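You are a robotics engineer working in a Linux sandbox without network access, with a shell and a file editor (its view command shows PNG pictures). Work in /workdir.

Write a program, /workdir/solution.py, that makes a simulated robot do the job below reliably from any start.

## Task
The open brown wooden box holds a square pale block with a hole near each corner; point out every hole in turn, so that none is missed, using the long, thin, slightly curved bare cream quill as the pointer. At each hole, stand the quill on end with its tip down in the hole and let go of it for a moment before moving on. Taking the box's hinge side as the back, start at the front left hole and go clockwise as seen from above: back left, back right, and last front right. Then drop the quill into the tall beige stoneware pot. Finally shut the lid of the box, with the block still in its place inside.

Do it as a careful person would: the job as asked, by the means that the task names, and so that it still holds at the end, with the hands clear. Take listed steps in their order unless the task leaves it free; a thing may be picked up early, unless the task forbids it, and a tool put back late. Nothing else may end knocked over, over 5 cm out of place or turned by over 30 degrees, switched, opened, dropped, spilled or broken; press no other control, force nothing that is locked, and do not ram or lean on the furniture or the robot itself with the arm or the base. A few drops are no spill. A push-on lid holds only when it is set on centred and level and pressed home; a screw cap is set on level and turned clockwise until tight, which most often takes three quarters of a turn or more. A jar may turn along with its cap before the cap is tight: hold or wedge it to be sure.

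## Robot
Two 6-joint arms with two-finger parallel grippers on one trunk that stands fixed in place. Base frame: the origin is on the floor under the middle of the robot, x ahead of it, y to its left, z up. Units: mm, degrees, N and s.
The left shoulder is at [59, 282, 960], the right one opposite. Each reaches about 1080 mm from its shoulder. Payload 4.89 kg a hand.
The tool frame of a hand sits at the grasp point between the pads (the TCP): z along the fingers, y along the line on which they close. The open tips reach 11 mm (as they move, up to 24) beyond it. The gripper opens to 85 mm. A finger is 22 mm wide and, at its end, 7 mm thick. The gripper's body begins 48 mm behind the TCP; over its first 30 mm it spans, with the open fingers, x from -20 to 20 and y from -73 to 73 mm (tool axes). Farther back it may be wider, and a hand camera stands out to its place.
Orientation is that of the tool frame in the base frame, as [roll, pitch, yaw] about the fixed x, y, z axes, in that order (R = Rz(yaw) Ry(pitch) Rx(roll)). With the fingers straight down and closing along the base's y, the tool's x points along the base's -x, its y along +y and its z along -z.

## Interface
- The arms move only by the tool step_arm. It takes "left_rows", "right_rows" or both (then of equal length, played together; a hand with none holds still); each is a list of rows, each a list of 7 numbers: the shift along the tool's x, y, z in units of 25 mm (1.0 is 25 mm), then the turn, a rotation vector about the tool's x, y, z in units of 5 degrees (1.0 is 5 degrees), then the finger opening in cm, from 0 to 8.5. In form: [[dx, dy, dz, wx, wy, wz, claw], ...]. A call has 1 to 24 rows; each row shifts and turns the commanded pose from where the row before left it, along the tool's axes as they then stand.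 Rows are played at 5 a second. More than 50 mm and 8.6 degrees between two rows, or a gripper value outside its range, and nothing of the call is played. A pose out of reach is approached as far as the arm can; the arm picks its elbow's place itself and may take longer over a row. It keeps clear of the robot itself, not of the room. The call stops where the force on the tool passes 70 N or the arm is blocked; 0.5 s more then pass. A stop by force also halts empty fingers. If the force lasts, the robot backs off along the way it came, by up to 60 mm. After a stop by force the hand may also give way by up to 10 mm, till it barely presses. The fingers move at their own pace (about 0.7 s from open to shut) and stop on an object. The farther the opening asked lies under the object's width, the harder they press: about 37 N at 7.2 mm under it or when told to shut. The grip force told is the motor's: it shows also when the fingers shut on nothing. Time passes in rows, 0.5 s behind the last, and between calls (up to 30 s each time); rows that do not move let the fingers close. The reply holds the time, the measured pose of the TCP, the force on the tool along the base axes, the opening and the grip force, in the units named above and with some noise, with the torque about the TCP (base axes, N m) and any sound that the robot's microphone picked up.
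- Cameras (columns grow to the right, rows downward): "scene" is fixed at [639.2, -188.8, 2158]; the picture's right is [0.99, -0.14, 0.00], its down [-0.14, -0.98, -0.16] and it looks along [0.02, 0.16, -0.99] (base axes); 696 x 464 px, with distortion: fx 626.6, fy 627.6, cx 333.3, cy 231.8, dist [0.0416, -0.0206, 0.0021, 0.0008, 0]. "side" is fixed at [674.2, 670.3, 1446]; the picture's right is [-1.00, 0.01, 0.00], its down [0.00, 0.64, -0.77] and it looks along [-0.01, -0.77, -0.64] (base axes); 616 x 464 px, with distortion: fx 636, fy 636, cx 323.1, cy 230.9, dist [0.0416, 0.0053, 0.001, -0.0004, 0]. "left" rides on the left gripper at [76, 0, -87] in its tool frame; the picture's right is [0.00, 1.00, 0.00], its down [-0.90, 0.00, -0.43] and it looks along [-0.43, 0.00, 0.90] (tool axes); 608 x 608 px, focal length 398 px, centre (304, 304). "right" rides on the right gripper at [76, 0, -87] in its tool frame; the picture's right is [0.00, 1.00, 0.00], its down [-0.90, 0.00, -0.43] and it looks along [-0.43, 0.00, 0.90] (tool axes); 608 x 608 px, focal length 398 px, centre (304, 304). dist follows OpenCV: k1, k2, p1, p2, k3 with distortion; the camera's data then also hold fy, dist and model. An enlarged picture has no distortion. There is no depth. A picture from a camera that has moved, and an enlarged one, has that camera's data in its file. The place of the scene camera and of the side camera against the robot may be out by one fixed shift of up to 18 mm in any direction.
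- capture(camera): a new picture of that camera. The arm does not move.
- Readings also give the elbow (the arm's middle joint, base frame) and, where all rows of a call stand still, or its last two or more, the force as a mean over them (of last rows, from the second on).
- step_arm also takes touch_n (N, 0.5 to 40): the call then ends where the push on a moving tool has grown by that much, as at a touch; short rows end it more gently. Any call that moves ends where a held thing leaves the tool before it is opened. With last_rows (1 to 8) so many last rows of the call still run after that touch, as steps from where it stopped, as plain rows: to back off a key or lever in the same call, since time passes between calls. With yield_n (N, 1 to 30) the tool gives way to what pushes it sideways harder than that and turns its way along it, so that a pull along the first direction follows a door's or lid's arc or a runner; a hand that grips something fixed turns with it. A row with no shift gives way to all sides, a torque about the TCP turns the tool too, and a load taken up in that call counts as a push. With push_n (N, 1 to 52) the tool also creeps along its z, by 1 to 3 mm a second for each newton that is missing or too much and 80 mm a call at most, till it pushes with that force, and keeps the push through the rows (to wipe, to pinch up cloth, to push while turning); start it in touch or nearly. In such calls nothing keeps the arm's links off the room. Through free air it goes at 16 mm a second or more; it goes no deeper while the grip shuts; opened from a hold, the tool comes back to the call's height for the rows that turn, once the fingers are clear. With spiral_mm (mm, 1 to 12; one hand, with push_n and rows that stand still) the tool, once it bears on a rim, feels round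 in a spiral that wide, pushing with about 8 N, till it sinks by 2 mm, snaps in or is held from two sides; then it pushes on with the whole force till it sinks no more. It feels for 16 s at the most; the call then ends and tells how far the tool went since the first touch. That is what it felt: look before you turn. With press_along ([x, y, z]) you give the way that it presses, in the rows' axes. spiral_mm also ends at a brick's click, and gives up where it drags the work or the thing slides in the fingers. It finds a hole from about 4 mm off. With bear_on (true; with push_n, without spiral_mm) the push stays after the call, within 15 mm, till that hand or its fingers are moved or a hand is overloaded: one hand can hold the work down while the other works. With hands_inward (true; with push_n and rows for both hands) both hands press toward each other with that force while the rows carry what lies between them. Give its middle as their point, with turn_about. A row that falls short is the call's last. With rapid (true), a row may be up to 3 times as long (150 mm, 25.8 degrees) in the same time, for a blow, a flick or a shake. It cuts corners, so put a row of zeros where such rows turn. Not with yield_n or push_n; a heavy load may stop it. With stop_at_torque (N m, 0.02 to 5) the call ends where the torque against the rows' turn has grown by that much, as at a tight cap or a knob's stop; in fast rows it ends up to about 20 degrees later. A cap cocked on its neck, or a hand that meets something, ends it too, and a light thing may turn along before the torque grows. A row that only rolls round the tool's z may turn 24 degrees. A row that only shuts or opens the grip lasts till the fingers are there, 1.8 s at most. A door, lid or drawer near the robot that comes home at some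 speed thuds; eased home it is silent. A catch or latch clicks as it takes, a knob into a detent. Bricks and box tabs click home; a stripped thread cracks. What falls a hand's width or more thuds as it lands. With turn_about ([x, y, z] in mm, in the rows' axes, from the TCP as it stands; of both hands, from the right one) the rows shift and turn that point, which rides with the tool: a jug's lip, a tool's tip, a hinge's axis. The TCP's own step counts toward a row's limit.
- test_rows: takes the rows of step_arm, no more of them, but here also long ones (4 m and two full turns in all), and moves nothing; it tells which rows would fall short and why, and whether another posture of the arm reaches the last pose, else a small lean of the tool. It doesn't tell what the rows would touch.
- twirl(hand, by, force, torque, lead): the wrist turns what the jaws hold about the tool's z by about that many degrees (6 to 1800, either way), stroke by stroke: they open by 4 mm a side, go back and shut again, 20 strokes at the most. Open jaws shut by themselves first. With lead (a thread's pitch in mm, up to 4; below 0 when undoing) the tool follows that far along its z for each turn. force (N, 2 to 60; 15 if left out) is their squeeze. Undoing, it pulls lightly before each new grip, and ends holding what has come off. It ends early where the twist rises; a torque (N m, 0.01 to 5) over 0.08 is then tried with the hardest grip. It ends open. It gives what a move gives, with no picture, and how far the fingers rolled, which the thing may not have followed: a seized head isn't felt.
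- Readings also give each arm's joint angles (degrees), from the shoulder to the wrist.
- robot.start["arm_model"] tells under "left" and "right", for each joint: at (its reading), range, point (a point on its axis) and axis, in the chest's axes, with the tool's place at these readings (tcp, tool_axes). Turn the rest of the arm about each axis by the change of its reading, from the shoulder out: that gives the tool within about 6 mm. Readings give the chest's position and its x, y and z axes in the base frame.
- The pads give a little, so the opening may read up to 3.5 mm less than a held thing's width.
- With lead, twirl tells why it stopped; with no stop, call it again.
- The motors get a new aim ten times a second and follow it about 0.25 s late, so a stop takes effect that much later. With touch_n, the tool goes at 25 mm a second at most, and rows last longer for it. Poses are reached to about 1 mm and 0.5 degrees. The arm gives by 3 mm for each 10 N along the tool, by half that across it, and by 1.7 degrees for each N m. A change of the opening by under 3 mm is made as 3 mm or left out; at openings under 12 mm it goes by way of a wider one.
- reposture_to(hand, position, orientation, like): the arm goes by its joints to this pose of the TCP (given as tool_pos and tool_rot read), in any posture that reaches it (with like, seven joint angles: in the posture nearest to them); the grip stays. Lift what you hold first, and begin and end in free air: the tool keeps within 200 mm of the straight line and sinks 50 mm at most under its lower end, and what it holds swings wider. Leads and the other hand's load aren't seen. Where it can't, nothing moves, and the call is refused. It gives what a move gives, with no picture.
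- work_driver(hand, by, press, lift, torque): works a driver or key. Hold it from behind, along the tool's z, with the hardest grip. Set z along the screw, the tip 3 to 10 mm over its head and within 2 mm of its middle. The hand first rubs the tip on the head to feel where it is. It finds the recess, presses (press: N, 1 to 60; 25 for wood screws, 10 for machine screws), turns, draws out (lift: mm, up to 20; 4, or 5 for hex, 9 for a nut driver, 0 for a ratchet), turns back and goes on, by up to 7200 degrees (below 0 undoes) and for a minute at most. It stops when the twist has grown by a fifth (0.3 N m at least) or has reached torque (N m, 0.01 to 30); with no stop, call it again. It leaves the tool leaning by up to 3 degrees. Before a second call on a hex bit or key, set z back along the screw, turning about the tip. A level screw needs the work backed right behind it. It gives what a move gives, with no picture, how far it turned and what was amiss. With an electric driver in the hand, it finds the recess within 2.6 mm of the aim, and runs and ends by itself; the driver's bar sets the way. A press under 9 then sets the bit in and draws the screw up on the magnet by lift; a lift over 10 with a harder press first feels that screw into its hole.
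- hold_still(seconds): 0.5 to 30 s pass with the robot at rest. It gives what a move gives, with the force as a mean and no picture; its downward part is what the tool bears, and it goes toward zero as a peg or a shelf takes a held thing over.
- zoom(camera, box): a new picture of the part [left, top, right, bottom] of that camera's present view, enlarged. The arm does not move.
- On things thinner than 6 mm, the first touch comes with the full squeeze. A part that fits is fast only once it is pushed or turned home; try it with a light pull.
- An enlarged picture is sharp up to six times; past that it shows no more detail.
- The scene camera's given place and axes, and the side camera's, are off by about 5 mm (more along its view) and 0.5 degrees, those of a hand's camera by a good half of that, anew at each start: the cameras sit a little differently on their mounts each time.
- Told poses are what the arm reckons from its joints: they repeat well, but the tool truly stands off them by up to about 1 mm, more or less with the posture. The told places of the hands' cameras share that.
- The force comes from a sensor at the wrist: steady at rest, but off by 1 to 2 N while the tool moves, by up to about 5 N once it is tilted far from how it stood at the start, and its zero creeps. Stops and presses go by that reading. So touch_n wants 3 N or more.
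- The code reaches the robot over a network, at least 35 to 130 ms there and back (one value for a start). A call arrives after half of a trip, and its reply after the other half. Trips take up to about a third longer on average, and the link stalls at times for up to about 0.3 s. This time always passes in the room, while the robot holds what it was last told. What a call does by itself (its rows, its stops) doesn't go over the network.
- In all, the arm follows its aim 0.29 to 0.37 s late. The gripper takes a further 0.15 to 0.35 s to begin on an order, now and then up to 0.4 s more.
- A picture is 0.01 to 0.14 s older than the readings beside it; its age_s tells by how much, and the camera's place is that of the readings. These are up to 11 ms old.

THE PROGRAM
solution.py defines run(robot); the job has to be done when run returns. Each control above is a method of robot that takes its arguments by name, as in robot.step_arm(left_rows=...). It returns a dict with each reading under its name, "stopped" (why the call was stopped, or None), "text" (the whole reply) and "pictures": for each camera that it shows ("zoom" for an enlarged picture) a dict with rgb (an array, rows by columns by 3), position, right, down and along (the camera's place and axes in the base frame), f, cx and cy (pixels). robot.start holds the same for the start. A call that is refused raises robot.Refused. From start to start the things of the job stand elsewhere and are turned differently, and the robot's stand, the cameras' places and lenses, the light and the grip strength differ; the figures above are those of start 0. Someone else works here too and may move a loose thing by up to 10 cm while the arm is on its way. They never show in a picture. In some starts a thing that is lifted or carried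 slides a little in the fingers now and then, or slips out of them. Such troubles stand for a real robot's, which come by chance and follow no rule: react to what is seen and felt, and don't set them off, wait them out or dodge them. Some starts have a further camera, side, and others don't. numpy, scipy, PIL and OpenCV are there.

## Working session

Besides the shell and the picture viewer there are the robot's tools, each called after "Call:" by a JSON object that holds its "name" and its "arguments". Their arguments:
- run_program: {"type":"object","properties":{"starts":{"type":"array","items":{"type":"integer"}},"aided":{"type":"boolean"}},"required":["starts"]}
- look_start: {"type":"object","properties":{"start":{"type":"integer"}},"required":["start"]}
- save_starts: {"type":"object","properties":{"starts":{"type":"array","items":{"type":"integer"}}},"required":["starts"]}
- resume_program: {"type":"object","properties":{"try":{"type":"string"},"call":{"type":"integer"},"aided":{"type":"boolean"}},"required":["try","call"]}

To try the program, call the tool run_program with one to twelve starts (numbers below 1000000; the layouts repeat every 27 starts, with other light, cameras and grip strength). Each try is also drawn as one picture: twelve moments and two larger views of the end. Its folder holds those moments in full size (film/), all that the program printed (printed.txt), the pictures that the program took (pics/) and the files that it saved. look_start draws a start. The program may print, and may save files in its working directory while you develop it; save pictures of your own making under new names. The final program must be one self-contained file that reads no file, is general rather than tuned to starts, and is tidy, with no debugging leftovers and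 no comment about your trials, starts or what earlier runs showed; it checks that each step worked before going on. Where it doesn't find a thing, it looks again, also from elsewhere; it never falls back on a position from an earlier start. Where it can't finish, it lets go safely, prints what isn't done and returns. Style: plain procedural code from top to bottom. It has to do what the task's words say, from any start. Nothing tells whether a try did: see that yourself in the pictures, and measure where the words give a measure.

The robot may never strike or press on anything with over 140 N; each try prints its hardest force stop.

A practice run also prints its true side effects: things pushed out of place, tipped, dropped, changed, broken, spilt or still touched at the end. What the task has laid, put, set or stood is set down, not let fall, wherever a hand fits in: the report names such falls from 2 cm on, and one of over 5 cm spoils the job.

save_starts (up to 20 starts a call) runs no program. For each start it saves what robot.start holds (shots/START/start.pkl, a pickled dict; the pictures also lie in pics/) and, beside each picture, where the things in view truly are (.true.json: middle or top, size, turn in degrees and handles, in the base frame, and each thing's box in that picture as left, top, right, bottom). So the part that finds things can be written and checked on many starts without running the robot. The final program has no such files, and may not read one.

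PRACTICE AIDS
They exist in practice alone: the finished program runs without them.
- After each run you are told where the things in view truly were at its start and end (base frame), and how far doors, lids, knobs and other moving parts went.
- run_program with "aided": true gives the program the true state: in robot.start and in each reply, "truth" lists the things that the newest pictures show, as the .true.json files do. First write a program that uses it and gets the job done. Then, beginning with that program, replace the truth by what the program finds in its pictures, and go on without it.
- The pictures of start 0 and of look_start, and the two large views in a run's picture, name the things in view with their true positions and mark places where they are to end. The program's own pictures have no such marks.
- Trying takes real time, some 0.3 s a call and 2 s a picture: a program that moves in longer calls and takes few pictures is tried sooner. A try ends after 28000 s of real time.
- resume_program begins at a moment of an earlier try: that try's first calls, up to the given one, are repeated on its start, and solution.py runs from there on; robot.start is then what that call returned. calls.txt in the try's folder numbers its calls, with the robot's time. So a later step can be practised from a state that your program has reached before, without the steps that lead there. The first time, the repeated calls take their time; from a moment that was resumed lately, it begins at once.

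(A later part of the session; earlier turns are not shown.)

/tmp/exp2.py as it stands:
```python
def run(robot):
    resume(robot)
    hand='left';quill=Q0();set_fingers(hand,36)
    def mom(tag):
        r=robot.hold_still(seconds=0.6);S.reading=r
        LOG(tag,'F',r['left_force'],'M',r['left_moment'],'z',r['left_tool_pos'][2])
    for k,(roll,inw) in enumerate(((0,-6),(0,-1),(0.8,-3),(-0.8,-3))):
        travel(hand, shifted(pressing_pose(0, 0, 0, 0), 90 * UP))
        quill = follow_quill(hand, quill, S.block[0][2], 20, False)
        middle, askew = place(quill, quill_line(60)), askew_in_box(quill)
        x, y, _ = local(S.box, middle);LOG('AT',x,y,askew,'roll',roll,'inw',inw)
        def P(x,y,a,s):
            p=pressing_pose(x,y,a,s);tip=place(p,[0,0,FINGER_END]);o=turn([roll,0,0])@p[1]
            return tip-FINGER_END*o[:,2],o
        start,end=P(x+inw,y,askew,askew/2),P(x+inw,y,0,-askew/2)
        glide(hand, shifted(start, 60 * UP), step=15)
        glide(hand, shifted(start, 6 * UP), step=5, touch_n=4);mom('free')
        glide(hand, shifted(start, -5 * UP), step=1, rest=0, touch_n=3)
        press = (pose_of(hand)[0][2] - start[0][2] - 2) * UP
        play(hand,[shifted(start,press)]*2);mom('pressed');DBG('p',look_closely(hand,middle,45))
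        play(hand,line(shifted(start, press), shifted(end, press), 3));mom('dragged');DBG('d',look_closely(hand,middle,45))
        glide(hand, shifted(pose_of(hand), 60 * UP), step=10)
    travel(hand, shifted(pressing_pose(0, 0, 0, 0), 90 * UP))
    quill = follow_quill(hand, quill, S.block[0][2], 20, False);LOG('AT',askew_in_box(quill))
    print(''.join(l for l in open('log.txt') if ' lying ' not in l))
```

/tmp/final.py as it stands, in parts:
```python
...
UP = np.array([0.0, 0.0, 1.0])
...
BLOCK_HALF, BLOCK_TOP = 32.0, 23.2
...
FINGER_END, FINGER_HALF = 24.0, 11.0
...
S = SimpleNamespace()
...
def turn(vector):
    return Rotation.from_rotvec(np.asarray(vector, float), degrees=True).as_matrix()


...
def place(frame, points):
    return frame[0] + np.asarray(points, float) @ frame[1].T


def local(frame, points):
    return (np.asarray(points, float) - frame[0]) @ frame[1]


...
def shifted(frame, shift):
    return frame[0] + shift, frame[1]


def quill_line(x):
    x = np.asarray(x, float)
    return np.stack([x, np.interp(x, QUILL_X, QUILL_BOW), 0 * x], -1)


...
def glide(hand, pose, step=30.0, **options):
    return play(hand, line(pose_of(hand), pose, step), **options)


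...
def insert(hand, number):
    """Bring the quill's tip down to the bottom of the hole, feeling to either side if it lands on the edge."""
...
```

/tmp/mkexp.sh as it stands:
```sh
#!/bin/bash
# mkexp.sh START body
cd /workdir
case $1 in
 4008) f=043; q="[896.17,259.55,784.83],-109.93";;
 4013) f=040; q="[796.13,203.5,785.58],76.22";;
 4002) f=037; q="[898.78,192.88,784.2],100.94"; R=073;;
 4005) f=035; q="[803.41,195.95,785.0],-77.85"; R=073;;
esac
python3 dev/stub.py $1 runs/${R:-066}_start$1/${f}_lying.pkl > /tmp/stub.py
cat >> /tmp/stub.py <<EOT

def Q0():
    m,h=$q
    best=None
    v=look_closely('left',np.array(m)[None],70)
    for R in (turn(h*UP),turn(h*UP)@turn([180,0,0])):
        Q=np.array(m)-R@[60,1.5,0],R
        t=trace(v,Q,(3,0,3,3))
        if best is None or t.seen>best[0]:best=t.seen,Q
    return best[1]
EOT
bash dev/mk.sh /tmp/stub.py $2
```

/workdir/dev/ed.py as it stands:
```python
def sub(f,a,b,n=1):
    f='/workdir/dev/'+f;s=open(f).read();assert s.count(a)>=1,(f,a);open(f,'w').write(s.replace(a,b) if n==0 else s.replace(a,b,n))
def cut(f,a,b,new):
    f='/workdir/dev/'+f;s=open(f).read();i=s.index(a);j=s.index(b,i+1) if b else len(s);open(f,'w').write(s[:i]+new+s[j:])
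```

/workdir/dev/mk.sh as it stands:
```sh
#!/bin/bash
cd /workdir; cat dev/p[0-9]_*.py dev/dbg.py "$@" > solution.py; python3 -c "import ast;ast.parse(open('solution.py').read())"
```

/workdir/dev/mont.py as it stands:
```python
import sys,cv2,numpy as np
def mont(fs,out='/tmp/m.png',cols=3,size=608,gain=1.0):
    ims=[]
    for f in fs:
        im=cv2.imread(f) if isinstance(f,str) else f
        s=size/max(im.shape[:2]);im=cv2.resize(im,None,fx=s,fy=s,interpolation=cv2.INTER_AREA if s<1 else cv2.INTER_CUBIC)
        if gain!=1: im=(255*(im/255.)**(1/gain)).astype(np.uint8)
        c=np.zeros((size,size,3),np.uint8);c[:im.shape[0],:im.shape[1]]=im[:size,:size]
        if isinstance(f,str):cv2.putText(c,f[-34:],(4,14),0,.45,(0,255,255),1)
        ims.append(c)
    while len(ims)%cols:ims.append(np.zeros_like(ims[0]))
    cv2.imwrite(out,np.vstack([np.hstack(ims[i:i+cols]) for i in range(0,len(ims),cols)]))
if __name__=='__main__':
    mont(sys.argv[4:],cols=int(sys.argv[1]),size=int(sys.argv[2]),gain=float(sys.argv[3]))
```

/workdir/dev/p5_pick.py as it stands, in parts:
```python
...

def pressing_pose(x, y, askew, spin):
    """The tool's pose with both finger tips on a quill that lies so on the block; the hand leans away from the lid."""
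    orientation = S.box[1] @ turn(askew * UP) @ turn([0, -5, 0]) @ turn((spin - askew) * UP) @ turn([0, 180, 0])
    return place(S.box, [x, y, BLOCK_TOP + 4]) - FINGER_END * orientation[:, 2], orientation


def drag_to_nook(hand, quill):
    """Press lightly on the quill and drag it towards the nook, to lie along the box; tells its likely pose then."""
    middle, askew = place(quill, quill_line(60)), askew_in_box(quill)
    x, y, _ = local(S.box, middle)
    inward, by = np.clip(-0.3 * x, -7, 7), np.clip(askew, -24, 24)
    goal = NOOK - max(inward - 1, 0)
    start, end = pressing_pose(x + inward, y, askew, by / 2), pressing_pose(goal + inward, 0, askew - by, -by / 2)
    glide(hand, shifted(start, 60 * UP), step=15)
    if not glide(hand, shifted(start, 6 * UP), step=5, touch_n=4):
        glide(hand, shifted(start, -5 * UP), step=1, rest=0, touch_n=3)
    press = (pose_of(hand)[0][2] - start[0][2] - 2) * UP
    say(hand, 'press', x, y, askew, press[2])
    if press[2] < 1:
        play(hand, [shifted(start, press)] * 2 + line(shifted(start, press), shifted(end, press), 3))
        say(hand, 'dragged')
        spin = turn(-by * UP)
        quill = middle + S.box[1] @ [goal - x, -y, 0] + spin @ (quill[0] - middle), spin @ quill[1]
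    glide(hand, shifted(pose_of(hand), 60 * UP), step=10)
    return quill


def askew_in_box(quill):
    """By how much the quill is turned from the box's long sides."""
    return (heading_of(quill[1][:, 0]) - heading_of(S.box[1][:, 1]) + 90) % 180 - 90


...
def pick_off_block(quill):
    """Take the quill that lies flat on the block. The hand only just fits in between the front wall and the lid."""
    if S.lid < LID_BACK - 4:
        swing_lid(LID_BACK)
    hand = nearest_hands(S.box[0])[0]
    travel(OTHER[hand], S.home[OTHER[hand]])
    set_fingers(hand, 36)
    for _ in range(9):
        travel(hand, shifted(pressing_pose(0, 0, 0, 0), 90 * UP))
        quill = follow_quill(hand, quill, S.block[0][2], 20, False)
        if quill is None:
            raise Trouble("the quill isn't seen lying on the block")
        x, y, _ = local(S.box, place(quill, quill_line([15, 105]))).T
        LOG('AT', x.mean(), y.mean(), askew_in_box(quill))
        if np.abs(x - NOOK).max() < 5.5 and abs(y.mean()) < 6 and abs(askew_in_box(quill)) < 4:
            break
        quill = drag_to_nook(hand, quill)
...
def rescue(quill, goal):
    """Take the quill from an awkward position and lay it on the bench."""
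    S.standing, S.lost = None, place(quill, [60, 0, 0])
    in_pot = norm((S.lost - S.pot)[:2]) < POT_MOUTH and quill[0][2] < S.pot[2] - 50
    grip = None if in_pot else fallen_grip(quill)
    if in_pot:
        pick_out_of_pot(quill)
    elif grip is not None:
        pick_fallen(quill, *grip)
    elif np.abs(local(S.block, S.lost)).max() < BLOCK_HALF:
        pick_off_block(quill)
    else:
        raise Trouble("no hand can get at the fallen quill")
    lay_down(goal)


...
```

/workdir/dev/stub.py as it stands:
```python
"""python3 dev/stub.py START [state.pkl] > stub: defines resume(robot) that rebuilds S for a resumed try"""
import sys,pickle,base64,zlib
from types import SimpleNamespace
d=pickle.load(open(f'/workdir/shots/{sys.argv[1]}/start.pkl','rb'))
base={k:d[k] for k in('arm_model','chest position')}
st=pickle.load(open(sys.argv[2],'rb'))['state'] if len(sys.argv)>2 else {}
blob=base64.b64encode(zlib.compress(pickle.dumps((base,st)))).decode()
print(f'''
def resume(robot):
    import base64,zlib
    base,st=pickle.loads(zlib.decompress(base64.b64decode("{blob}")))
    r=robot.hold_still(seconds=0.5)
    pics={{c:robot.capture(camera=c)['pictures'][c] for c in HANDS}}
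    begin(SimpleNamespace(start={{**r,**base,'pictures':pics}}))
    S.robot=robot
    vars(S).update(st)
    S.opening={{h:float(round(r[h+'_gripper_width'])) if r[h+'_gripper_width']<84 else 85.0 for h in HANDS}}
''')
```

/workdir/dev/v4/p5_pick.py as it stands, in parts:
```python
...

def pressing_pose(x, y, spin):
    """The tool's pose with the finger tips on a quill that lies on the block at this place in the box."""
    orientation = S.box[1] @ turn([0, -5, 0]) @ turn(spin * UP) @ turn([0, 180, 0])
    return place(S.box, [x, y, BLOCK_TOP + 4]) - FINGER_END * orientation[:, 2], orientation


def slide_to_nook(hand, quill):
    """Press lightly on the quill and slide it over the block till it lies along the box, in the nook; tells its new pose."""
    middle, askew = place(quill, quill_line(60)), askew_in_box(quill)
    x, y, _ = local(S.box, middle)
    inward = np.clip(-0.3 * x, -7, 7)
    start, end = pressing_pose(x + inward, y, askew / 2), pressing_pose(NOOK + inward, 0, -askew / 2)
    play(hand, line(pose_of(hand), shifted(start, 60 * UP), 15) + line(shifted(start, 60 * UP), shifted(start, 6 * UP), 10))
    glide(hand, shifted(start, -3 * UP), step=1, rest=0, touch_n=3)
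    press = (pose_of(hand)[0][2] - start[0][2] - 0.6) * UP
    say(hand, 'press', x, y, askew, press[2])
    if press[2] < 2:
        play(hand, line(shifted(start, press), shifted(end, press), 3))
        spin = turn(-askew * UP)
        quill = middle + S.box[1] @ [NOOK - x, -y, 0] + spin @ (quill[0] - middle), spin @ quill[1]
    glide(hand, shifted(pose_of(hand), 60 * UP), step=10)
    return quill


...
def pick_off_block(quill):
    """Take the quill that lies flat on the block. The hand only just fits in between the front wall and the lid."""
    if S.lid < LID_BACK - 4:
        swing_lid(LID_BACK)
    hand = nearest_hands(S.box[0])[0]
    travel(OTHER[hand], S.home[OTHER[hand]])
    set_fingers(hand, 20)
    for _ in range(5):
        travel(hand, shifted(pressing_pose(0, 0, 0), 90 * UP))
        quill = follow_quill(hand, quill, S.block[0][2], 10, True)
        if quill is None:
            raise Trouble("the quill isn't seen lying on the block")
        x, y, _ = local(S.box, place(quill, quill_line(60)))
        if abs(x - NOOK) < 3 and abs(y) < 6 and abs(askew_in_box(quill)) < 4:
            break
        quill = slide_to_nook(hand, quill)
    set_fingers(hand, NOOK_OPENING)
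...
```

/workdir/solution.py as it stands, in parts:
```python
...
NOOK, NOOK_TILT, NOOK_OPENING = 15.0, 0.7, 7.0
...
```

Call:
{"name": "resume_program", "arguments": {"try": "073_start4002", "call": 111}}

```text
start 4002: the program ran to its end; ended at 316 s after 58 calls; force stops 0; side effects: none; picture: runs/076_start4002/film.png
truly, at the start (base frame, mm): curved long quill middle [723.0, -129.0, 762.0], turned -98.0 degrees; first jig hole top [861.0, 219.0, 771.0], turned -90.0 degrees; third jig hole top [899.0, 219.0, 771.0], turned -90.0 degrees; fourth jig hole top [899.0, 181.0, 771.0], turned -90.0 degrees; second jig hole top [861.0, 181.0, 771.0], turned -90.0 degrees; stoneware feather pot middle [917.0, -386.0, 822.0], turned -125.0 degrees; chair box lid middle [932.0, 200.0, 882.0], turned to 92.1 degrees (shut 0.0, open 105.0)
truly, at the end (base frame, mm): curved long quill middle [900.0, 191.0, 784.0], turned -82.0 degrees; first jig hole top [863.0, 220.0, 771.0], turned -92.0 degrees; third jig hole top [901.0, 218.0, 771.0], turned -92.0 degrees; fourth jig hole top [900.0, 181.0, 771.0], turned -92.0 degrees; second jig hole top [862.0, 182.0, 771.0], turned -92.0 degrees; stoneware feather pot middle [917.0, -386.0, 822.0], turned -125.0 degrees; chair box lid middle [944.0, 200.0, 880.0], turned to 105.0 degrees (shut 0.0, open 105.0); wooden chair box middle [880.0, 200.0, 795.0], turned -90.0 degrees; four-hole leg jig middle [882.0, 200.0, 774.0], turned -92.0 degrees; quill shaving middle [1000.0, 365.0, 760.0], turned -97.0 degrees; dark grey feather middle [1032.0, 40.0, 763.0], turned 65.0 degrees; pencil middle [1075.0, 325.0, 764.0], turned 3.0 degrees; small spotted feather middle [1110.0, 75.0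, 763.0], turned 6.0 degrees; plywood gluing jig middle [1045.0, 435.0, 765.0], turned -90.0 degrees; large brown feather middle [1218.0, 195.0, 763.0], turned -41.0 degrees; tan downy feather middle [1145.0, -38.0, 764.0], turned -12.0 degrees
truly, parts that move: chair box lid turns from 0 (shut) to 105 (open) degrees: 92.1 at the start, 92.1 to 105 on the way, 105 at the end
241 AT 20.51 -7.66 10.78 roll 0 inw -6
247 free F [0.3, 0.4, 0.8] M [-0.08, 0.04, -0.02] z 816.1
253 pressed F [-0.5, 0.0, 3.4] M [0.05, -0.07, 0.01] z 809.8
253 p 002
256 dragged F [-0.7, -0.5, 6.4] M [0.2, -0.03, 0.0] z 809.6
256 d 003
260 AT 20.87 -5.14 10.55 roll 0 inw -1
266 free F [-0.1, 0.2, -0.3] M [-0.04, -0.02, 0.01] z 816.4
271 pressed F [-0.1, -0.1, 3.6] M [0.09, 0.01, 0.02] z 810.1
271 p 005
275 dragged F [0.9, 0.9, 7.0] M [0.11, 0.01, -0.02] z 810.2
275 d 006
279 AT 20.99 -5.26 10.17 roll 0.8 inw -3
285 free F [0.2, 0.0, 0.4] M [-0.02, 0.03, 0.03] z 815.6
290 pressed F [-0.3, 0.1, 4.1] M [-0.02, -0.09, 0.0] z 809.8
290 p 008
294 dragged F [-0.7, 0.2, 5.6] M [0.11, -0.01, 0.01] z 809.6
294 d 009
298 AT 22.05 -8.19 8.02 roll -0.8 inw -3
304 free F [-0.1, -0.4, 0.5] M [0.05, -0.02, 0.01] z 816.2
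309 pressed F [0.1, -0.6, 3.3] M [0.13, -0.07, -0.02] z 810.2
309 p 011
312 dragged F [0.3, 0.8, 7.3] M [0.04, -0.13, 0.0] z 810.0
312 d 012
316 AT 7.63
```

```bash
cd /workdir && python3 dev/mont.py 4 400 1.5 runs/076_start4002/{002_p,003_d,005_p,006_d,008_p,009_d,011_p,012_d}.png
```

```text
(no output)
```

View /tmp/m.png

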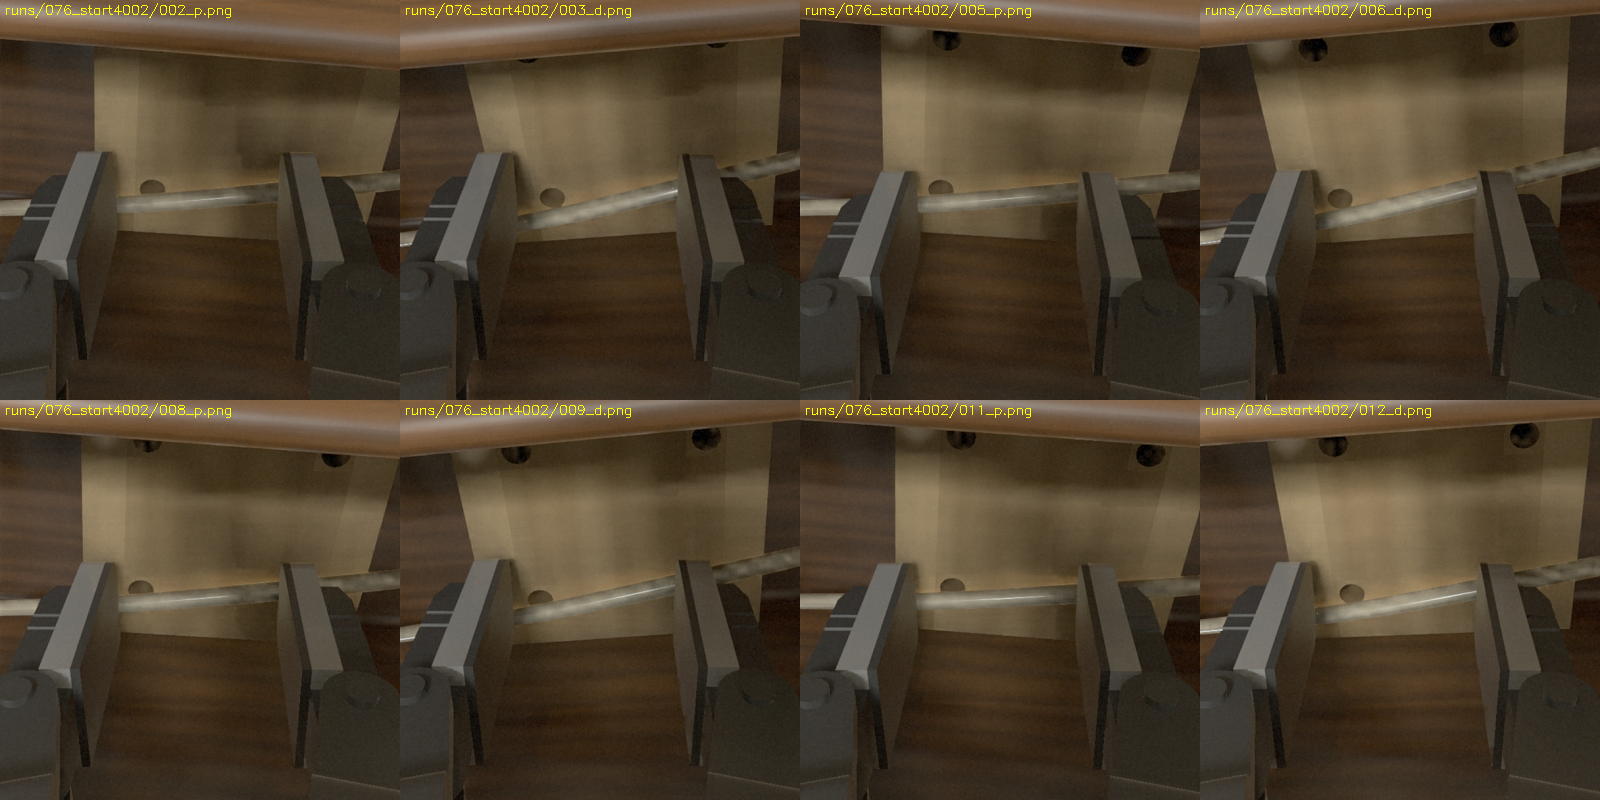

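```bash
cd /workdir && sed -i 's/((0,-6),(0,-1),(0.8,-3),(-0.8,-3))/((1.4,-4),(2.0,-4),(-1.6,-4),(1.1,-4))/; s/;DBG(.[pd].,look_closely(hand,middle,45))//' /tmp/exp2.py && bash /tmp/mkexp.sh 4002 /tmp/exp2.py
```

```text
(no output)
```

Call:
{"name": "resume_program", "arguments": {"try": "073_start4002", "call": 111}}

```text
start 4002: the program ran to its end; ended at 314 s after 50 calls; force stops 0; side effects: none; picture: runs/077_start4002/film.png
truly, at the start (base frame, mm): curved long quill middle [723.0, -129.0, 762.0], turned -98.0 degrees; first jig hole top [861.0, 219.0, 771.0], turned -90.0 degrees; third jig hole top [899.0, 219.0, 771.0], turned -90.0 degrees; fourth jig hole top [899.0, 181.0, 771.0], turned -90.0 degrees; second jig hole top [861.0, 181.0, 771.0], turned -90.0 degrees; stoneware feather pot middle [917.0, -386.0, 822.0], turned -125.0 degrees; chair box lid middle [932.0, 200.0, 882.0], turned to 92.1 degrees (shut 0.0, open 105.0)
truly, at the end (base frame, mm): curved long quill middle [901.0, 191.0, 784.0], turned -85.0 degrees; first jig hole top [863.0, 220.0, 771.0], turned -92.0 degrees; third jig hole top [901.0, 218.0, 771.0], turned -92.0 degrees; fourth jig hole top [900.0, 180.0, 771.0], turned -92.0 degrees; second jig hole top [862.0, 182.0, 771.0], turned -92.0 degrees; stoneware feather pot middle [917.0, -386.0, 822.0], turned -125.0 degrees; chair box lid middle [944.0, 200.0, 880.0], turned to 105.0 degrees (shut 0.0, open 105.0); wooden chair box middle [880.0, 200.0, 795.0], turned -90.0 degrees; four-hole leg jig middle [881.0, 200.0, 774.0], turned -92.0 degrees; quill shaving middle [1000.0, 365.0, 760.0], turned -97.0 degrees; dark grey feather middle [1032.0, 40.0, 763.0], turned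 65.0 degrees; pencil middle [1075.0, 325.0, 764.0], turned 3.0 degrees; small spotted feather middle [1110.0, 75.0, 763.0], turned 6.0 degrees; plywood gluing jig middle [1045.0, 435.0, 765.0], turned -90.0 degrees; large brown feather middle [1218.0, 195.0, 763.0], turned -41.0 degrees; tan downy feather middle [1145.0, -38.0, 764.0], turned -12.0 degrees
truly, parts that move: chair box lid turns from 0 (shut) to 105 (open) degrees: 92.1 at the start, 92.1 to 105 on the way, 105 at the end
241 AT 20.5 -7.66 10.77 roll 1.4 inw -4
247 free F [0.3, 0.3, 0.8] M [-0.06, 0.04, -0.02] z 816.5
253 pressed F [-0.3, -0.1, 4.2] M [-0.05, 0.02, -0.01] z 809.6
256 dragged F [-1.4, -0.8, 7.9] M [0.16, -0.06, 0.04] z 809.5
260 AT 21.63 -7.32 8.54 roll 2.0 inw -4
266 free F [-0.1, 0.1, -0.2] M [-0.03, -0.02, 0.01] z 816.2
271 pressed F [0.0, -0.1, 2.9] M [-0.05, -0.03, 0.02] z 809.8
274 dragged F [-1.2, 0.2, 7.2] M [-0.12, -0.08, -0.02] z 809.7
278 AT 17.28 -9.09 6.75 roll -1.6 inw -4
284 free F [-0.4, 0.1, 0.4] M [-0.02, -0.07, 0.02] z 816.6
289 pressed F [-0.8, -0.4, 4.4] M [0.13, -0.12, 0.0] z 810.1
292 dragged F [0.0, 1.3, 5.1] M [0.1, -0.14, 0.03] z 810.0
296 AT 22.47 -8.06 6.06 roll 1.1 inw -4
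302 free F [-0.7, -0.7, 0.7] M [0.07, -0.11, 0.0] z 817.6
307 pressed F [0.8, 0.0, 3.5] M [0.0, 0.06, -0.01] z 809.7
310 dragged F [-0.3, 0.4, 6.0] M [0.1, -0.05, 0.0] z 809.3
314 AT 4.96
```

```bash
cd /workdir && python3 - <<'EOF'
import sys;sys.path.insert(0,'dev')
from ed import sub,cut
cut('p5_pick.py','def pressing_pose','    glide(hand, shifted(start, 60 * UP), step=15)','''def pressing_pose(x, y, spin):
    """The tool's pose with the finger tips on a quill that lies on the block at this place in the box."""
    orientation = S.box[1] @ turn([0, -5, 0]) @ turn(spin * UP) @ turn([0, 180, 0])
    return place(S.box, [x, y, BLOCK_TOP + 4]) - FINGER_END * orientation[:, 2], orientation


def drag_to_nook(hand, quill):
    """Press lightly on the quill and drag it towards the nook, to lie along the box; tells its likely pose then."""
    middle, askew = place(quill, quill_line(60)), np.clip(askew_in_box(quill), -24, 24)
    x, y, _ = local(S.box, middle)
    inward = np.clip(-0.3 * x, -7, 7)
    goal = NOOK - max(inward - 1, 0)
    start, end = pressing_pose(x + inward, y, askew / 2), pressing_pose(goal + inward, 0, -askew / 2)
''')
sub('p5_pick.py','        spin = turn(-by * UP)\n','        spin = turn(-askew * UP)\n')
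sub('p5_pick.py','pressing_pose(0, 0, 0, 0)','pressing_pose(0, 0, 0)')
EOF
python3 dev/final.py && python3 /tmp/lint.py; diff dev/final_v4.txt solution.py; sed -n '/^def attempt/,$p' solution.py
```

```text
1923 lines; longest 125
unused top {'run'}
S never read set() never set set()
48,49c48,49
< # A quill that lies on the block: how far behind the box's middle the hand fits in, with what tilt and opening.
< NOOK, NOOK_TILT, NOOK_OPENING = 9.5, 8.0, 7.0
---
> # A quill on the block: how far behind the box's middle the hand fits in best, its tilt for each mm of that, its opening.
> NOOK, NOOK_TILT, NOOK_OPENING = 15.0, 0.7, 7.0
1402,1404c1402,1404
< def slide_to_nook(hand, quill):
<     """Press lightly on the quill and slide it over the block till it lies along the box, in the nook; tells its new pose."""
<     middle, askew = place(quill, quill_line(60)), askew_in_box(quill)
---
> def drag_to_nook(hand, quill):
>     """Press lightly on the quill and drag it towards the nook, to lie along the box; tells its likely pose then."""
>     middle, askew = place(quill, quill_line(60)), np.clip(askew_in_box(quill), -24, 24)
1407,1412c1407,1414
<     start, end = pressing_pose(x + inward, y, askew / 2), pressing_pose(NOOK + inward, 0, -askew / 2)
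<     play(hand, line(pose_of(hand), shifted(start, 60 * UP), 15) + line(shifted(start, 60 * UP), shifted(start, 6 * UP), 10))
<     glide(hand, shifted(start, -3 * UP), step=1, rest=0, touch_n=3)
<     press = (pose_of(hand)[0][2] - start[0][2] - 0.6) * UP
<     if press[2] < 2:
<         play(hand, line(shifted(start, press), shifted(end, press), 3))
---
>     goal = NOOK - max(inward - 1, 0)
>     start, end = pressing_pose(x + inward, y, askew / 2), pressing_pose(goal + inward, 0, -askew / 2)
>     glide(hand, shifted(start, 60 * UP), step=15)
>     if not glide(hand, shifted(start, 6 * UP), step=5, touch_n=4):
>         glide(hand, shifted(start, -5 * UP), step=1, rest=0, touch_n=3)
>     press = (pose_of(hand)[0][2] - start[0][2] - 2) * UP
>     if press[2] < 1:
>         play(hand, [shifted(start, press)] * 2 + line(shifted(start, press), shifted(end, press), 3))
1414c1416
<         quill = middle + S.box[1] @ [NOOK - x, -y, 0] + spin @ (quill[0] - middle), spin @ quill[1]
---
>         quill = middle + S.box[1] @ [goal - x, -y, 0] + spin @ (quill[0] - middle), spin @ quill[1]
1431,1432c1433,1435
<     orientation = axes(-turn(-NOOK_TILT * along) @ UP, -side * along)
<     return place(quill, quill_line(station)) - (FINGER_END - 4) * orientation[:, 2], orientation
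---
>     point = place(quill, quill_line(station))
>     orientation = axes(-turn(-NOOK_TILT * local(S.box, point)[0] * along) @ UP, -side * along)
>     return point - (FINGER_END - 4) * orientation[:, 2], orientation
1441,1442c1444,1445
<     set_fingers(hand, 20)
<     for _ in range(5):
---
>     set_fingers(hand, 36)
>     for _ in range(9):
1444c1447
<         quill = follow_quill(hand, quill, S.block[0][2], 10, True)
---
>         quill = follow_quill(hand, quill, S.block[0][2], 20, False)
1447,1448c1450,1451
<         x, y, _ = local(S.box, place(quill, quill_line(60)))
<         if abs(x - NOOK) < 3 and abs(y) < 6 and abs(askew_in_box(quill)) < 4:
---
>         x, y, _ = local(S.box, place(quill, quill_line([15, 105]))).T
>         if np.abs(x - NOOK).max() < 5.5 and abs(y.mean()) < 6 and abs(askew_in_box(quill)) < 4:
1450c1453,1455
<         quill = slide_to_nook(hand, quill)
---
>         quill = drag_to_nook(hand, quill)
>     else:
>         raise Trouble("the quill can't be dragged within the fingers' reach")
def attempt(step, *arguments):
    """Try the step till it works, or till the same trouble keeps coming back."""
    troubles = []
    while True:
        try:
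            if troubles:
                take_stock()
            return step(*arguments)
        except Trouble as trouble:
            print("Trouble:", trouble)
            troubles.append(str(trouble))
            if len(troubles) == 14 or str(trouble) not in (SLIPPED, SHIFTED, MISSED) and troubles.count(str(trouble)) == 3:
                raise


def put_away():
    if S.holder is not None:
        lay_down(None)


def withdraw():
    """Lay down the quill if it is still held, and take both hands back."""
    for step in [(put_away,)] + [(travel, hand, S.home[hand]) for hand in HANDS]:
        try:
            attempt(*step)
        except Exception as trouble:
            print("The hands couldn't be cleared (%s)." % trouble)


def run(robot):
    begin(robot)
    steps = [("finding the box", find_box), ("finding the pot", find_pot)]
    steps += [("pointing out the %s hole" % name, point_out, number) for number, name in enumerate(HOLE_NAMES)]
    steps += [("dropping the quill into the pot", drop_in_pot), ("shutting the lid", shut_lid)]
    try:
        while steps:
            attempt(*steps[0][1:])
            steps.pop(0)
        print("Done.")
    except Exception as trouble:
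        print("Not done (%s): %s." % (trouble, ", ".join(step[0] for step in steps)))
    withdraw()
```

```bash
cd /workdir && python3 - <<'EOF'
import sys;sys.path.insert(0,'dev')
from ed import sub,cut
sub('p5_pick.py','.max() < BLOCK_HALF:\n        pick_off_block','.max() < BLOCK_HALF + 12:\n        pick_off_block')
EOF
python3 dev/final.py && python3 /tmp/lint.py; mkdir -p dev/v5 && cp dev/p[0-9]_*.py dev/v5/ && cp solution.py dev/final_v5.txt; grep -n -E "DBG|LOG|say\(|pickle|open\(" solution.py; python3 -c "import ast;ast.parse(open('solution.py').read())"
```

```text
1923 lines; longest 125
unused top {'run'}
S never read set() never set set()
```

Call:
{"name": "run_program", "arguments": {"starts": [60039,60040,60041,60042,60043,60044,60045,60046,60047,60048,60049,60050]}}

```text
start 60039: the program ran to its end; ended at 400 s after 195 calls; force stops 0; side effects: none; picture: runs/078_start60039/film.png
truly, at the start (base frame, mm): curved long quill middle [782.0, 6.0, 762.0], turned -59.0 degrees; first jig hole top [811.0, 169.0, 771.0], turned -90.0 degrees; third jig hole top [849.0, 169.0, 771.0], turned -90.0 degrees; fourth jig hole top [849.0, 131.0, 771.0], turned -90.0 degrees; second jig hole top [811.0, 131.0, 771.0], turned -90.0 degrees; stoneware feather pot middle [705.0, -292.0, 822.0], turned 160.0 degrees; chair box lid middle [882.0, 150.0, 882.0], turned to 92.1 degrees (shut 0.0, open 105.0)
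truly, at the end (base frame, mm): curved long quill middle [691.0, -301.0, 823.0], turned -159.0 degrees; first jig hole top [811.0, 172.0, 771.0], turned -91.0 degrees; third jig hole top [849.0, 171.0, 771.0], turned -91.0 degrees; fourth jig hole top [848.0, 133.0, 771.0], turned -91.0 degrees; second jig hole top [810.0, 134.0, 771.0], turned -91.0 degrees; stoneware feather pot middle [705.0, -292.0, 822.0], turned 160.0 degrees; chair box lid middle [823.0, 150.0, 835.0], turned to -0.0 degrees (shut 0.0, open 105.0)
truly, parts that move: chair box lid turns from 0 (shut) to 105 (open) degrees: 92.1 at the start, -0 to 93.1 on the way, -0 at the end
Done.

start 60040: the program ran to its end; ended at 367 s after 179 calls; force stops 0; side effects: none; picture: runs/078_start60040/film.png
truly, at the start (base frame, mm): curved long quill middle [725.0, 125.0, 762.0], turned -58.0 degrees; first jig hole top [811.0, 219.0, 771.0], turned -90.0 degrees; third jig hole top [849.0, 219.0, 771.0], turned -90.0 degrees; fourth jig hole top [849.0, 181.0, 771.0], turned -90.0 degrees; second jig hole top [811.0, 181.0, 771.0], turned -90.0 degrees; stoneware feather pot middle [854.0, -283.0, 822.0], turned -160.0 degrees; chair box lid middle [882.0, 200.0, 882.0], turned to 92.1 degrees (shut 0.0, open 105.0)
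truly, at the end (base frame, mm): curved long quill middle [842.0, -272.0, 823.0], turned 124.0 degrees; first jig hole top [806.0, 218.0, 771.0], turned -88.0 degrees; third jig hole top [844.0, 220.0, 771.0], turned -88.0 degrees; fourth jig hole top [846.0, 182.0, 771.0], turned -88.0 degrees; second jig hole top [808.0, 180.0, 771.0], turned -88.0 degrees; stoneware feather pot middle [854.0, -283.0, 822.0], turned -160.0 degrees; chair box lid middle [822.0, 199.0, 835.0], turned to -0.0 degrees (shut 0.0, open 105.0)
truly, parts that move: chair box lid turns from 0 (shut) to 105 (open) degrees: 92.1 at the start, -0 to 93.1 on the way, -0 at the end
Done.

start 60041: the program ran to its end; ended at 700 s after 323 calls; force stops 0; side effects: none; picture: runs/078_start60041/film.png
truly, at the start (base frame, mm): curved long quill middle [760.0, -193.0, 762.0], turned 79.0 degrees; first jig hole top [811.0, 219.0, 771.0], turned -90.0 degrees; third jig hole top [849.0, 219.0, 771.0], turned -90.0 degrees; fourth jig hole top [849.0, 181.0, 771.0], turned -90.0 degrees; second jig hole top [811.0, 181.0, 771.0], turned -90.0 degrees; stoneware feather pot middle [821.0, -373.0, 822.0], turned 41.0 degrees; chair box lid middle [882.0, 200.0, 882.0], turned to 92.1 degrees (shut 0.0, open 105.0); wooden chair box middle [830.0, 200.0, 795.0], turned -90.0 degrees
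truly, at the end (base frame, mm): curved long quill middle [805.0, -377.0, 823.0], turned -170.0 degrees; first jig hole top [809.0, 217.0, 771.0], turned -94.0 degrees; third jig hole top [847.0, 214.0, 771.0], turned -94.0 degrees; fourth jig hole top [844.0, 176.0, 771.0], turned -94.0 degrees; second jig hole top [806.0, 179.0, 771.0], turned -94.0 degrees; stoneware feather pot middle [821.0, -373.0, 822.0], turned 41.0 degrees; chair box lid middle [823.0, 201.0, 835.0], turned to -0.0 degrees (shut 0.0, open 105.0)
truly, parts that move: chair box lid turns from 0 (shut) to 105 (open) degrees: 92.1 at the start, -0 to 105 on the way, -0 at the end
Trouble: the quill has left the fingers
Trouble: the quill isn't seen lying on the block
Done.

start 60042: the program ran to its end; ended at 381 s after 185 calls; force stops 0; side effects: none; picture: runs/078_start60042/film.png
truly, at the start (base frame, mm): curved long quill middle [762.0, -15.0, 762.0], turned -150.0 degrees; first jig hole top [811.0, 219.0, 771.0], turned -90.0 degrees; third jig hole top [849.0, 219.0, 771.0], turned -90.0 degrees; fourth jig hole top [849.0, 181.0, 771.0], turned -90.0 degrees; second jig hole top [811.0, 181.0, 771.0], turned -90.0 degrees; stoneware feather pot middle [836.0, -124.0, 822.0], turned 18.0 degrees; chair box lid middle [882.0, 200.0, 882.0], turned to 92.1 degrees (shut 0.0, open 105.0)
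truly, at the end (base frame, mm): curved long quill middle [823.0, -114.0, 823.0], turned 130.0 degrees; first jig hole top [807.0, 218.0, 771.0], turned -90.0 degrees; third jig hole top [845.0, 218.0, 771.0], turned -90.0 degrees; fourth jig hole top [845.0, 180.0, 771.0], turned -90.0 degrees; second jig hole top [807.0, 180.0, 771.0], turned -90.0 degrees; stoneware feather pot middle [836.0, -124.0, 822.0], turned 18.0 degrees; chair box lid middle [822.0, 199.0, 835.0], turned to -0.0 degrees (shut 0.0, open 105.0)
truly, parts that move: chair box lid turns from 0 (shut) to 105 (open) degrees: 92.1 at the start, -0 to 92.9 on the way, -0 at the end
Done.

start 60043: the program ran to its end; ended at 585 s after 278 calls; force stops 0; side effects: quill rail thick was pushed out of place; picture: runs/078_start60043/film.png
truly, at the start (base frame, mm): curved long quill middle [798.0, -100.0, 762.0], turned 160.0 degrees; first jig hole top [811.0, 169.0, 771.0], turned -90.0 degrees; third jig hole top [849.0, 169.0, 771.0], turned -90.0 degrees; fourth jig hole top [849.0, 131.0, 771.0], turned -90.0 degrees; second jig hole top [811.0, 131.0, 771.0], turned -90.0 degrees; stoneware feather pot middle [766.0, -12.0, 822.0], turned -108.0 degrees; chair box lid middle [882.0, 150.0, 882.0], turned to 92.1 degrees (shut 0.0, open 105.0)
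truly, at the end (base frame, mm): curved long quill middle [752.0, -19.0, 823.0], turned -169.0 degrees; first jig hole top [807.0, 173.0, 771.0], turned -89.0 degrees; third jig hole top [845.0, 173.0, 771.0], turned -89.0 degrees; fourth jig hole top [846.0, 135.0, 771.0], turned -89.0 degrees; second jig hole top [808.0, 135.0, 771.0], turned -89.0 degrees; stoneware feather pot middle [766.0, -12.0, 822.0], turned -108.0 degrees; chair box lid middle [825.0, 151.0, 835.0], turned to -0.0 degrees (shut 0.0, open 105.0)
truly, parts that move: chair box lid turns from 0 (shut) to 105 (open) degrees: 92.1 at the start, -0 to 93.1 on the way, -0 at the end
Trouble: the quill has left the fingers
Done.

start 60044: the program ran to its end; ended at 392 s after 195 calls; force stops 0; side effects: none; picture: runs/078_start60044/film.png
truly, at the start (base frame, mm): curved long quill middle [712.0, 99.0, 762.0], turned -55.0 degrees; first jig hole top [811.0, 219.0, 771.0], turned -90.0 degrees; third jig hole top [849.0, 219.0, 771.0], turned -90.0 degrees; fourth jig hole top [849.0, 181.0, 771.0], turned -90.0 degrees; second jig hole top [811.0, 181.0, 771.0], turned -90.0 degrees; stoneware feather pot middle [785.0, -356.0, 822.0], turned 154.0 degrees; chair box lid middle [882.0, 200.0, 882.0], turned to 92.1 degrees (shut 0.0, open 105.0)
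truly, at the end (base frame, mm): curved long quill middle [771.0, -349.0, 823.0], turned 149.0 degrees; first jig hole top [807.0, 222.0, 771.0], turned -89.0 degrees; third jig hole top [845.0, 223.0, 771.0], turned -89.0 degrees; fourth jig hole top [846.0, 185.0, 771.0], turned -89.0 degrees; second jig hole top [808.0, 184.0, 771.0], turned -89.0 degrees; stoneware feather pot middle [785.0, -356.0, 822.0], turned 154.0 degrees; chair box lid middle [821.0, 200.0, 835.0], turned to -0.0 degrees (shut 0.0, open 105.0)
truly, parts that move: chair box lid turns from 0 (shut) to 105 (open) degrees: 92.1 at the start, 0 to 93.2 on the way, -0 at the end; vice jaw slides from 0 (shut) to 12 (open) mm: 0 at the start, 0 to 0 on the way, 0 at the end
Done.

start 60045: the program ran to its end; ended at 369 s after 180 calls; force stops 0; side effects: none; picture: runs/078_start60045/film.png
truly, at the start (base frame, mm): curved long quill middle [701.0, 72.0, 762.0], turned 54.0 degrees; first jig hole top [811.0, 219.0, 771.0], turned -90.0 degrees; third jig hole top [849.0, 219.0, 771.0], turned -90.0 degrees; fourth jig hole top [849.0, 181.0, 771.0], turned -90.0 degrees; second jig hole top [811.0, 181.0, 771.0], turned -90.0 degrees; stoneware feather pot middle [809.0, -336.0, 822.0], turned -151.0 degrees; chair box lid middle [882.0, 200.0, 882.0], turned to 92.1 degrees (shut 0.0, open 105.0)
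truly, at the end (base frame, mm): curved long quill middle [793.0, -332.0, 823.0], turned 159.0 degrees; first jig hole top [803.0, 222.0, 771.0], turned -90.0 degrees; third jig hole top [841.0, 222.0, 771.0], turned -90.0 degrees; fourth jig hole top [841.0, 184.0, 771.0], turned -90.0 degrees; second jig hole top [803.0, 184.0, 771.0], turned -90.0 degrees; stoneware feather pot middle [809.0, -336.0, 822.0], turned -151.0 degrees; chair box lid middle [822.0, 201.0, 835.0], turned to -0.0 degrees (shut 0.0, open 105.0)
truly, parts that move: chair box lid turns from 0 (shut) to 105 (open) degrees: 92.1 at the start, -0 to 93 on the way, -0 at the end; vice jaw slides from 0 (shut) to 12 (open) mm: 0 at the start, 0 to 0 on the way, 0 at the end
Done.

start 60046: the program ran to its end; ended at 625 s after 285 calls; force stops 0; side effects: none; picture: runs/078_start60046/film.png
truly, at the start (base frame, mm): curved long quill middle [689.0, -204.0, 762.0], turned -173.0 degrees; first jig hole top [761.0, 219.0, 771.0], turned -90.0 degrees; third jig hole top [799.0, 219.0, 771.0], turned -90.0 degrees; fourth jig hole top [799.0, 181.0, 771.0], turned -90.0 degrees; second jig hole top [761.0, 181.0, 771.0], turned -90.0 degrees; stoneware feather pot middle [675.0, -120.0, 822.0], turned 76.0 degrees; chair box lid middle [832.0, 200.0, 882.0], turned to 92.1 degrees (shut 0.0, open 105.0); wooden chair box middle [780.0, 200.0, 795.0], turned -90.0 degrees; four-hole leg jig middle [780.0, 200.0, 774.0], turned -90.0 degrees
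truly, at the end (base frame, mm): curved long quill middle [663.0, -108.0, 823.0], turned 122.0 degrees; first jig hole top [758.0, 222.0, 771.0], turned -92.0 degrees; third jig hole top [796.0, 221.0, 771.0], turned -92.0 degrees; fourth jig hole top [795.0, 183.0, 771.0], turned -92.0 degrees; second jig hole top [757.0, 184.0, 771.0], turned -92.0 degrees; stoneware feather pot middle [675.0, -120.0, 822.0], turned 76.0 degrees; chair box lid middle [774.0, 201.0, 835.0], turned to -0.0 degrees (shut 0.0, open 105.0)
truly, parts that move: chair box lid turns from 0 (shut) to 105 (open) degrees: 92.1 at the start, 0 to 105 on the way, -0 at the end
Trouble: the quill has left the fingers
Done.

start 60047: the program ran to its end; ended at 424 s after 192 calls; force stops 0; side effects: none; picture: runs/078_start60047/film.png
truly, at the start (base frame, mm): curved long quill middle [831.0, -66.0, 762.0], turned -121.0 degrees; first jig hole top [811.0, 269.0, 771.0], turned -90.0 degrees; third jig hole top [849.0, 269.0, 771.0], turned -90.0 degrees; fourth jig hole top [849.0, 231.0, 771.0], turned -90.0 degrees; second jig hole top [811.0, 231.0, 771.0], turned -90.0 degrees; stoneware feather pot middle [698.0, 42.0, 822.0], turned -125.0 degrees; chair box lid middle [882.0, 250.0, 882.0], turned to 92.1 degrees (shut 0.0, open 105.0); wooden chair box middle [830.0, 250.0, 795.0], turned -90.0 degrees
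truly, at the end (base frame, mm): curved long quill middle [681.0, 46.0, 823.0], turned 153.0 degrees; first jig hole top [808.0, 270.0, 771.0], turned -87.0 degrees; third jig hole top [846.0, 272.0, 771.0], turned -87.0 degrees; fourth jig hole top [847.0, 234.0, 771.0], turned -87.0 degrees; second jig hole top [809.0, 232.0, 771.0], turned -87.0 degrees; stoneware feather pot middle [698.0, 42.0, 822.0], turned -123.0 degrees; chair box lid middle [821.0, 250.0, 835.0], turned to -0.0 degrees (shut 0.0, open 105.0)
truly, parts that move: chair box lid turns from 0 (shut) to 105 (open) degrees: 92.1 at the start, -0 to 93.2 on the way, -0 at the end
Done.

start 60048: the program ran to its end; ended at 380 s after 181 calls; force stops 0; side effects: none; picture: runs/078_start60048/film.png
truly, at the start (base frame, mm): curved long quill middle [716.0, 117.0, 762.0], turned -86.0 degrees; first jig hole top [811.0, 169.0, 771.0], turned -90.0 degrees; third jig hole top [849.0, 169.0, 771.0], turned -90.0 degrees; fourth jig hole top [849.0, 131.0, 771.0], turned -90.0 degrees; second jig hole top [811.0, 131.0, 771.0], turned -90.0 degrees; stoneware feather pot middle [830.0, -304.0, 822.0], turned -6.0 degrees; chair box lid middle [882.0, 150.0, 882.0], turned to 92.1 degrees (shut 0.0, open 105.0)
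truly, at the end (base frame, mm): curved long quill middle [819.0, -290.0, 823.0], turned 118.0 degrees; first jig hole top [811.0, 173.0, 771.0], turned -91.0 degrees; third jig hole top [849.0, 172.0, 771.0], turned -91.0 degrees; fourth jig hole top [849.0, 134.0, 771.0], turned -91.0 degrees; second jig hole top [811.0, 135.0, 771.0], turned -91.0 degrees; stoneware feather pot middle [830.0, -304.0, 822.0], turned -6.0 degrees; chair box lid middle [825.0, 150.0, 835.0], turned to -0.0 degrees (shut 0.0, open 105.0)
truly, parts that move: chair box lid turns from 0 (shut) to 105 (open) degrees: 92.1 at the start, -0 to 93.1 on the way, -0 at the end
Done.

start 60049: the program ran to its end; ended at 443 s after 205 calls; force stops 0; side effects: none; picture: runs/078_start60049/film.png
truly, at the start (base frame, mm): curved long quill middle [807.0, 91.0, 762.0], turned -81.0 degrees; first jig hole top [811.0, 269.0, 771.0], turned -90.0 degrees; third jig hole top [849.0, 269.0, 771.0], turned -90.0 degrees; fourth jig hole top [849.0, 231.0, 771.0], turned -90.0 degrees; second jig hole top [811.0, 231.0, 771.0], turned -90.0 degrees; stoneware feather pot middle [778.0, -77.0, 822.0], turned -139.0 degrees; chair box lid middle [882.0, 250.0, 882.0], turned to 92.1 degrees (shut 0.0, open 105.0)
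truly, at the end (base frame, mm): curved long quill middle [758.0, -67.0, 824.0], turned 147.0 degrees; first jig hole top [811.0, 271.0, 771.0], turned -90.0 degrees; third jig hole top [849.0, 271.0, 771.0], turned -90.0 degrees; fourth jig hole top [848.0, 233.0, 771.0], turned -90.0 degrees; second jig hole top [810.0, 233.0, 771.0], turned -90.0 degrees; stoneware feather pot middle [778.0, -77.0, 822.0], turned -139.0 degrees; chair box lid middle [824.0, 250.0, 835.0], turned to -0.0 degrees (shut 0.0, open 105.0)
truly, parts that move: chair box lid turns from 0 (shut) to 105 (open) degrees: 92.1 at the start, -0 to 93.1 on the way, -0 at the end
Done.

start 60050: the program ran to its end; ended at 407 s after 186 calls; force stops 0; side effects: none; picture: runs/078_start60050/film.png
truly, at the start (base frame, mm): curved long quill middle [731.0, 15.0, 762.0], turned -76.0 degrees; first jig hole top [861.0, 219.0, 771.0], turned -90.0 degrees; third jig hole top [899.0, 219.0, 771.0], turned -90.0 degrees; fourth jig hole top [899.0, 181.0, 771.0], turned -90.0 degrees; second jig hole top [861.0, 181.0, 771.0], turned -90.0 degrees; stoneware feather pot middle [811.0, -158.0, 822.0], turned 138.0 degrees; chair box lid middle [932.0, 200.0, 882.0], turned to 92.1 degrees (shut 0.0, open 105.0)
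truly, at the end (base frame, mm): curved long quill middle [795.0, -161.0, 823.0], turned -178.0 degrees; first jig hole top [857.0, 221.0, 771.0], turned -89.0 degrees; third jig hole top [895.0, 222.0, 771.0], turned -89.0 degrees; fourth jig hole top [895.0, 184.0, 771.0], turned -89.0 degrees; second jig hole top [857.0, 183.0, 771.0], turned -89.0 degrees; stoneware feather pot middle [811.0, -158.0, 822.0], turned 138.0 degrees; chair box lid middle [872.0, 200.0, 835.0], turned to -0.0 degrees (shut 0.0, open 105.0)
truly, parts that move: chair box lid turns from 0 (shut) to 105 (open) degrees: 92.1 at the start, -0 to 93.1 on the way, -0 at the end
Done.
```

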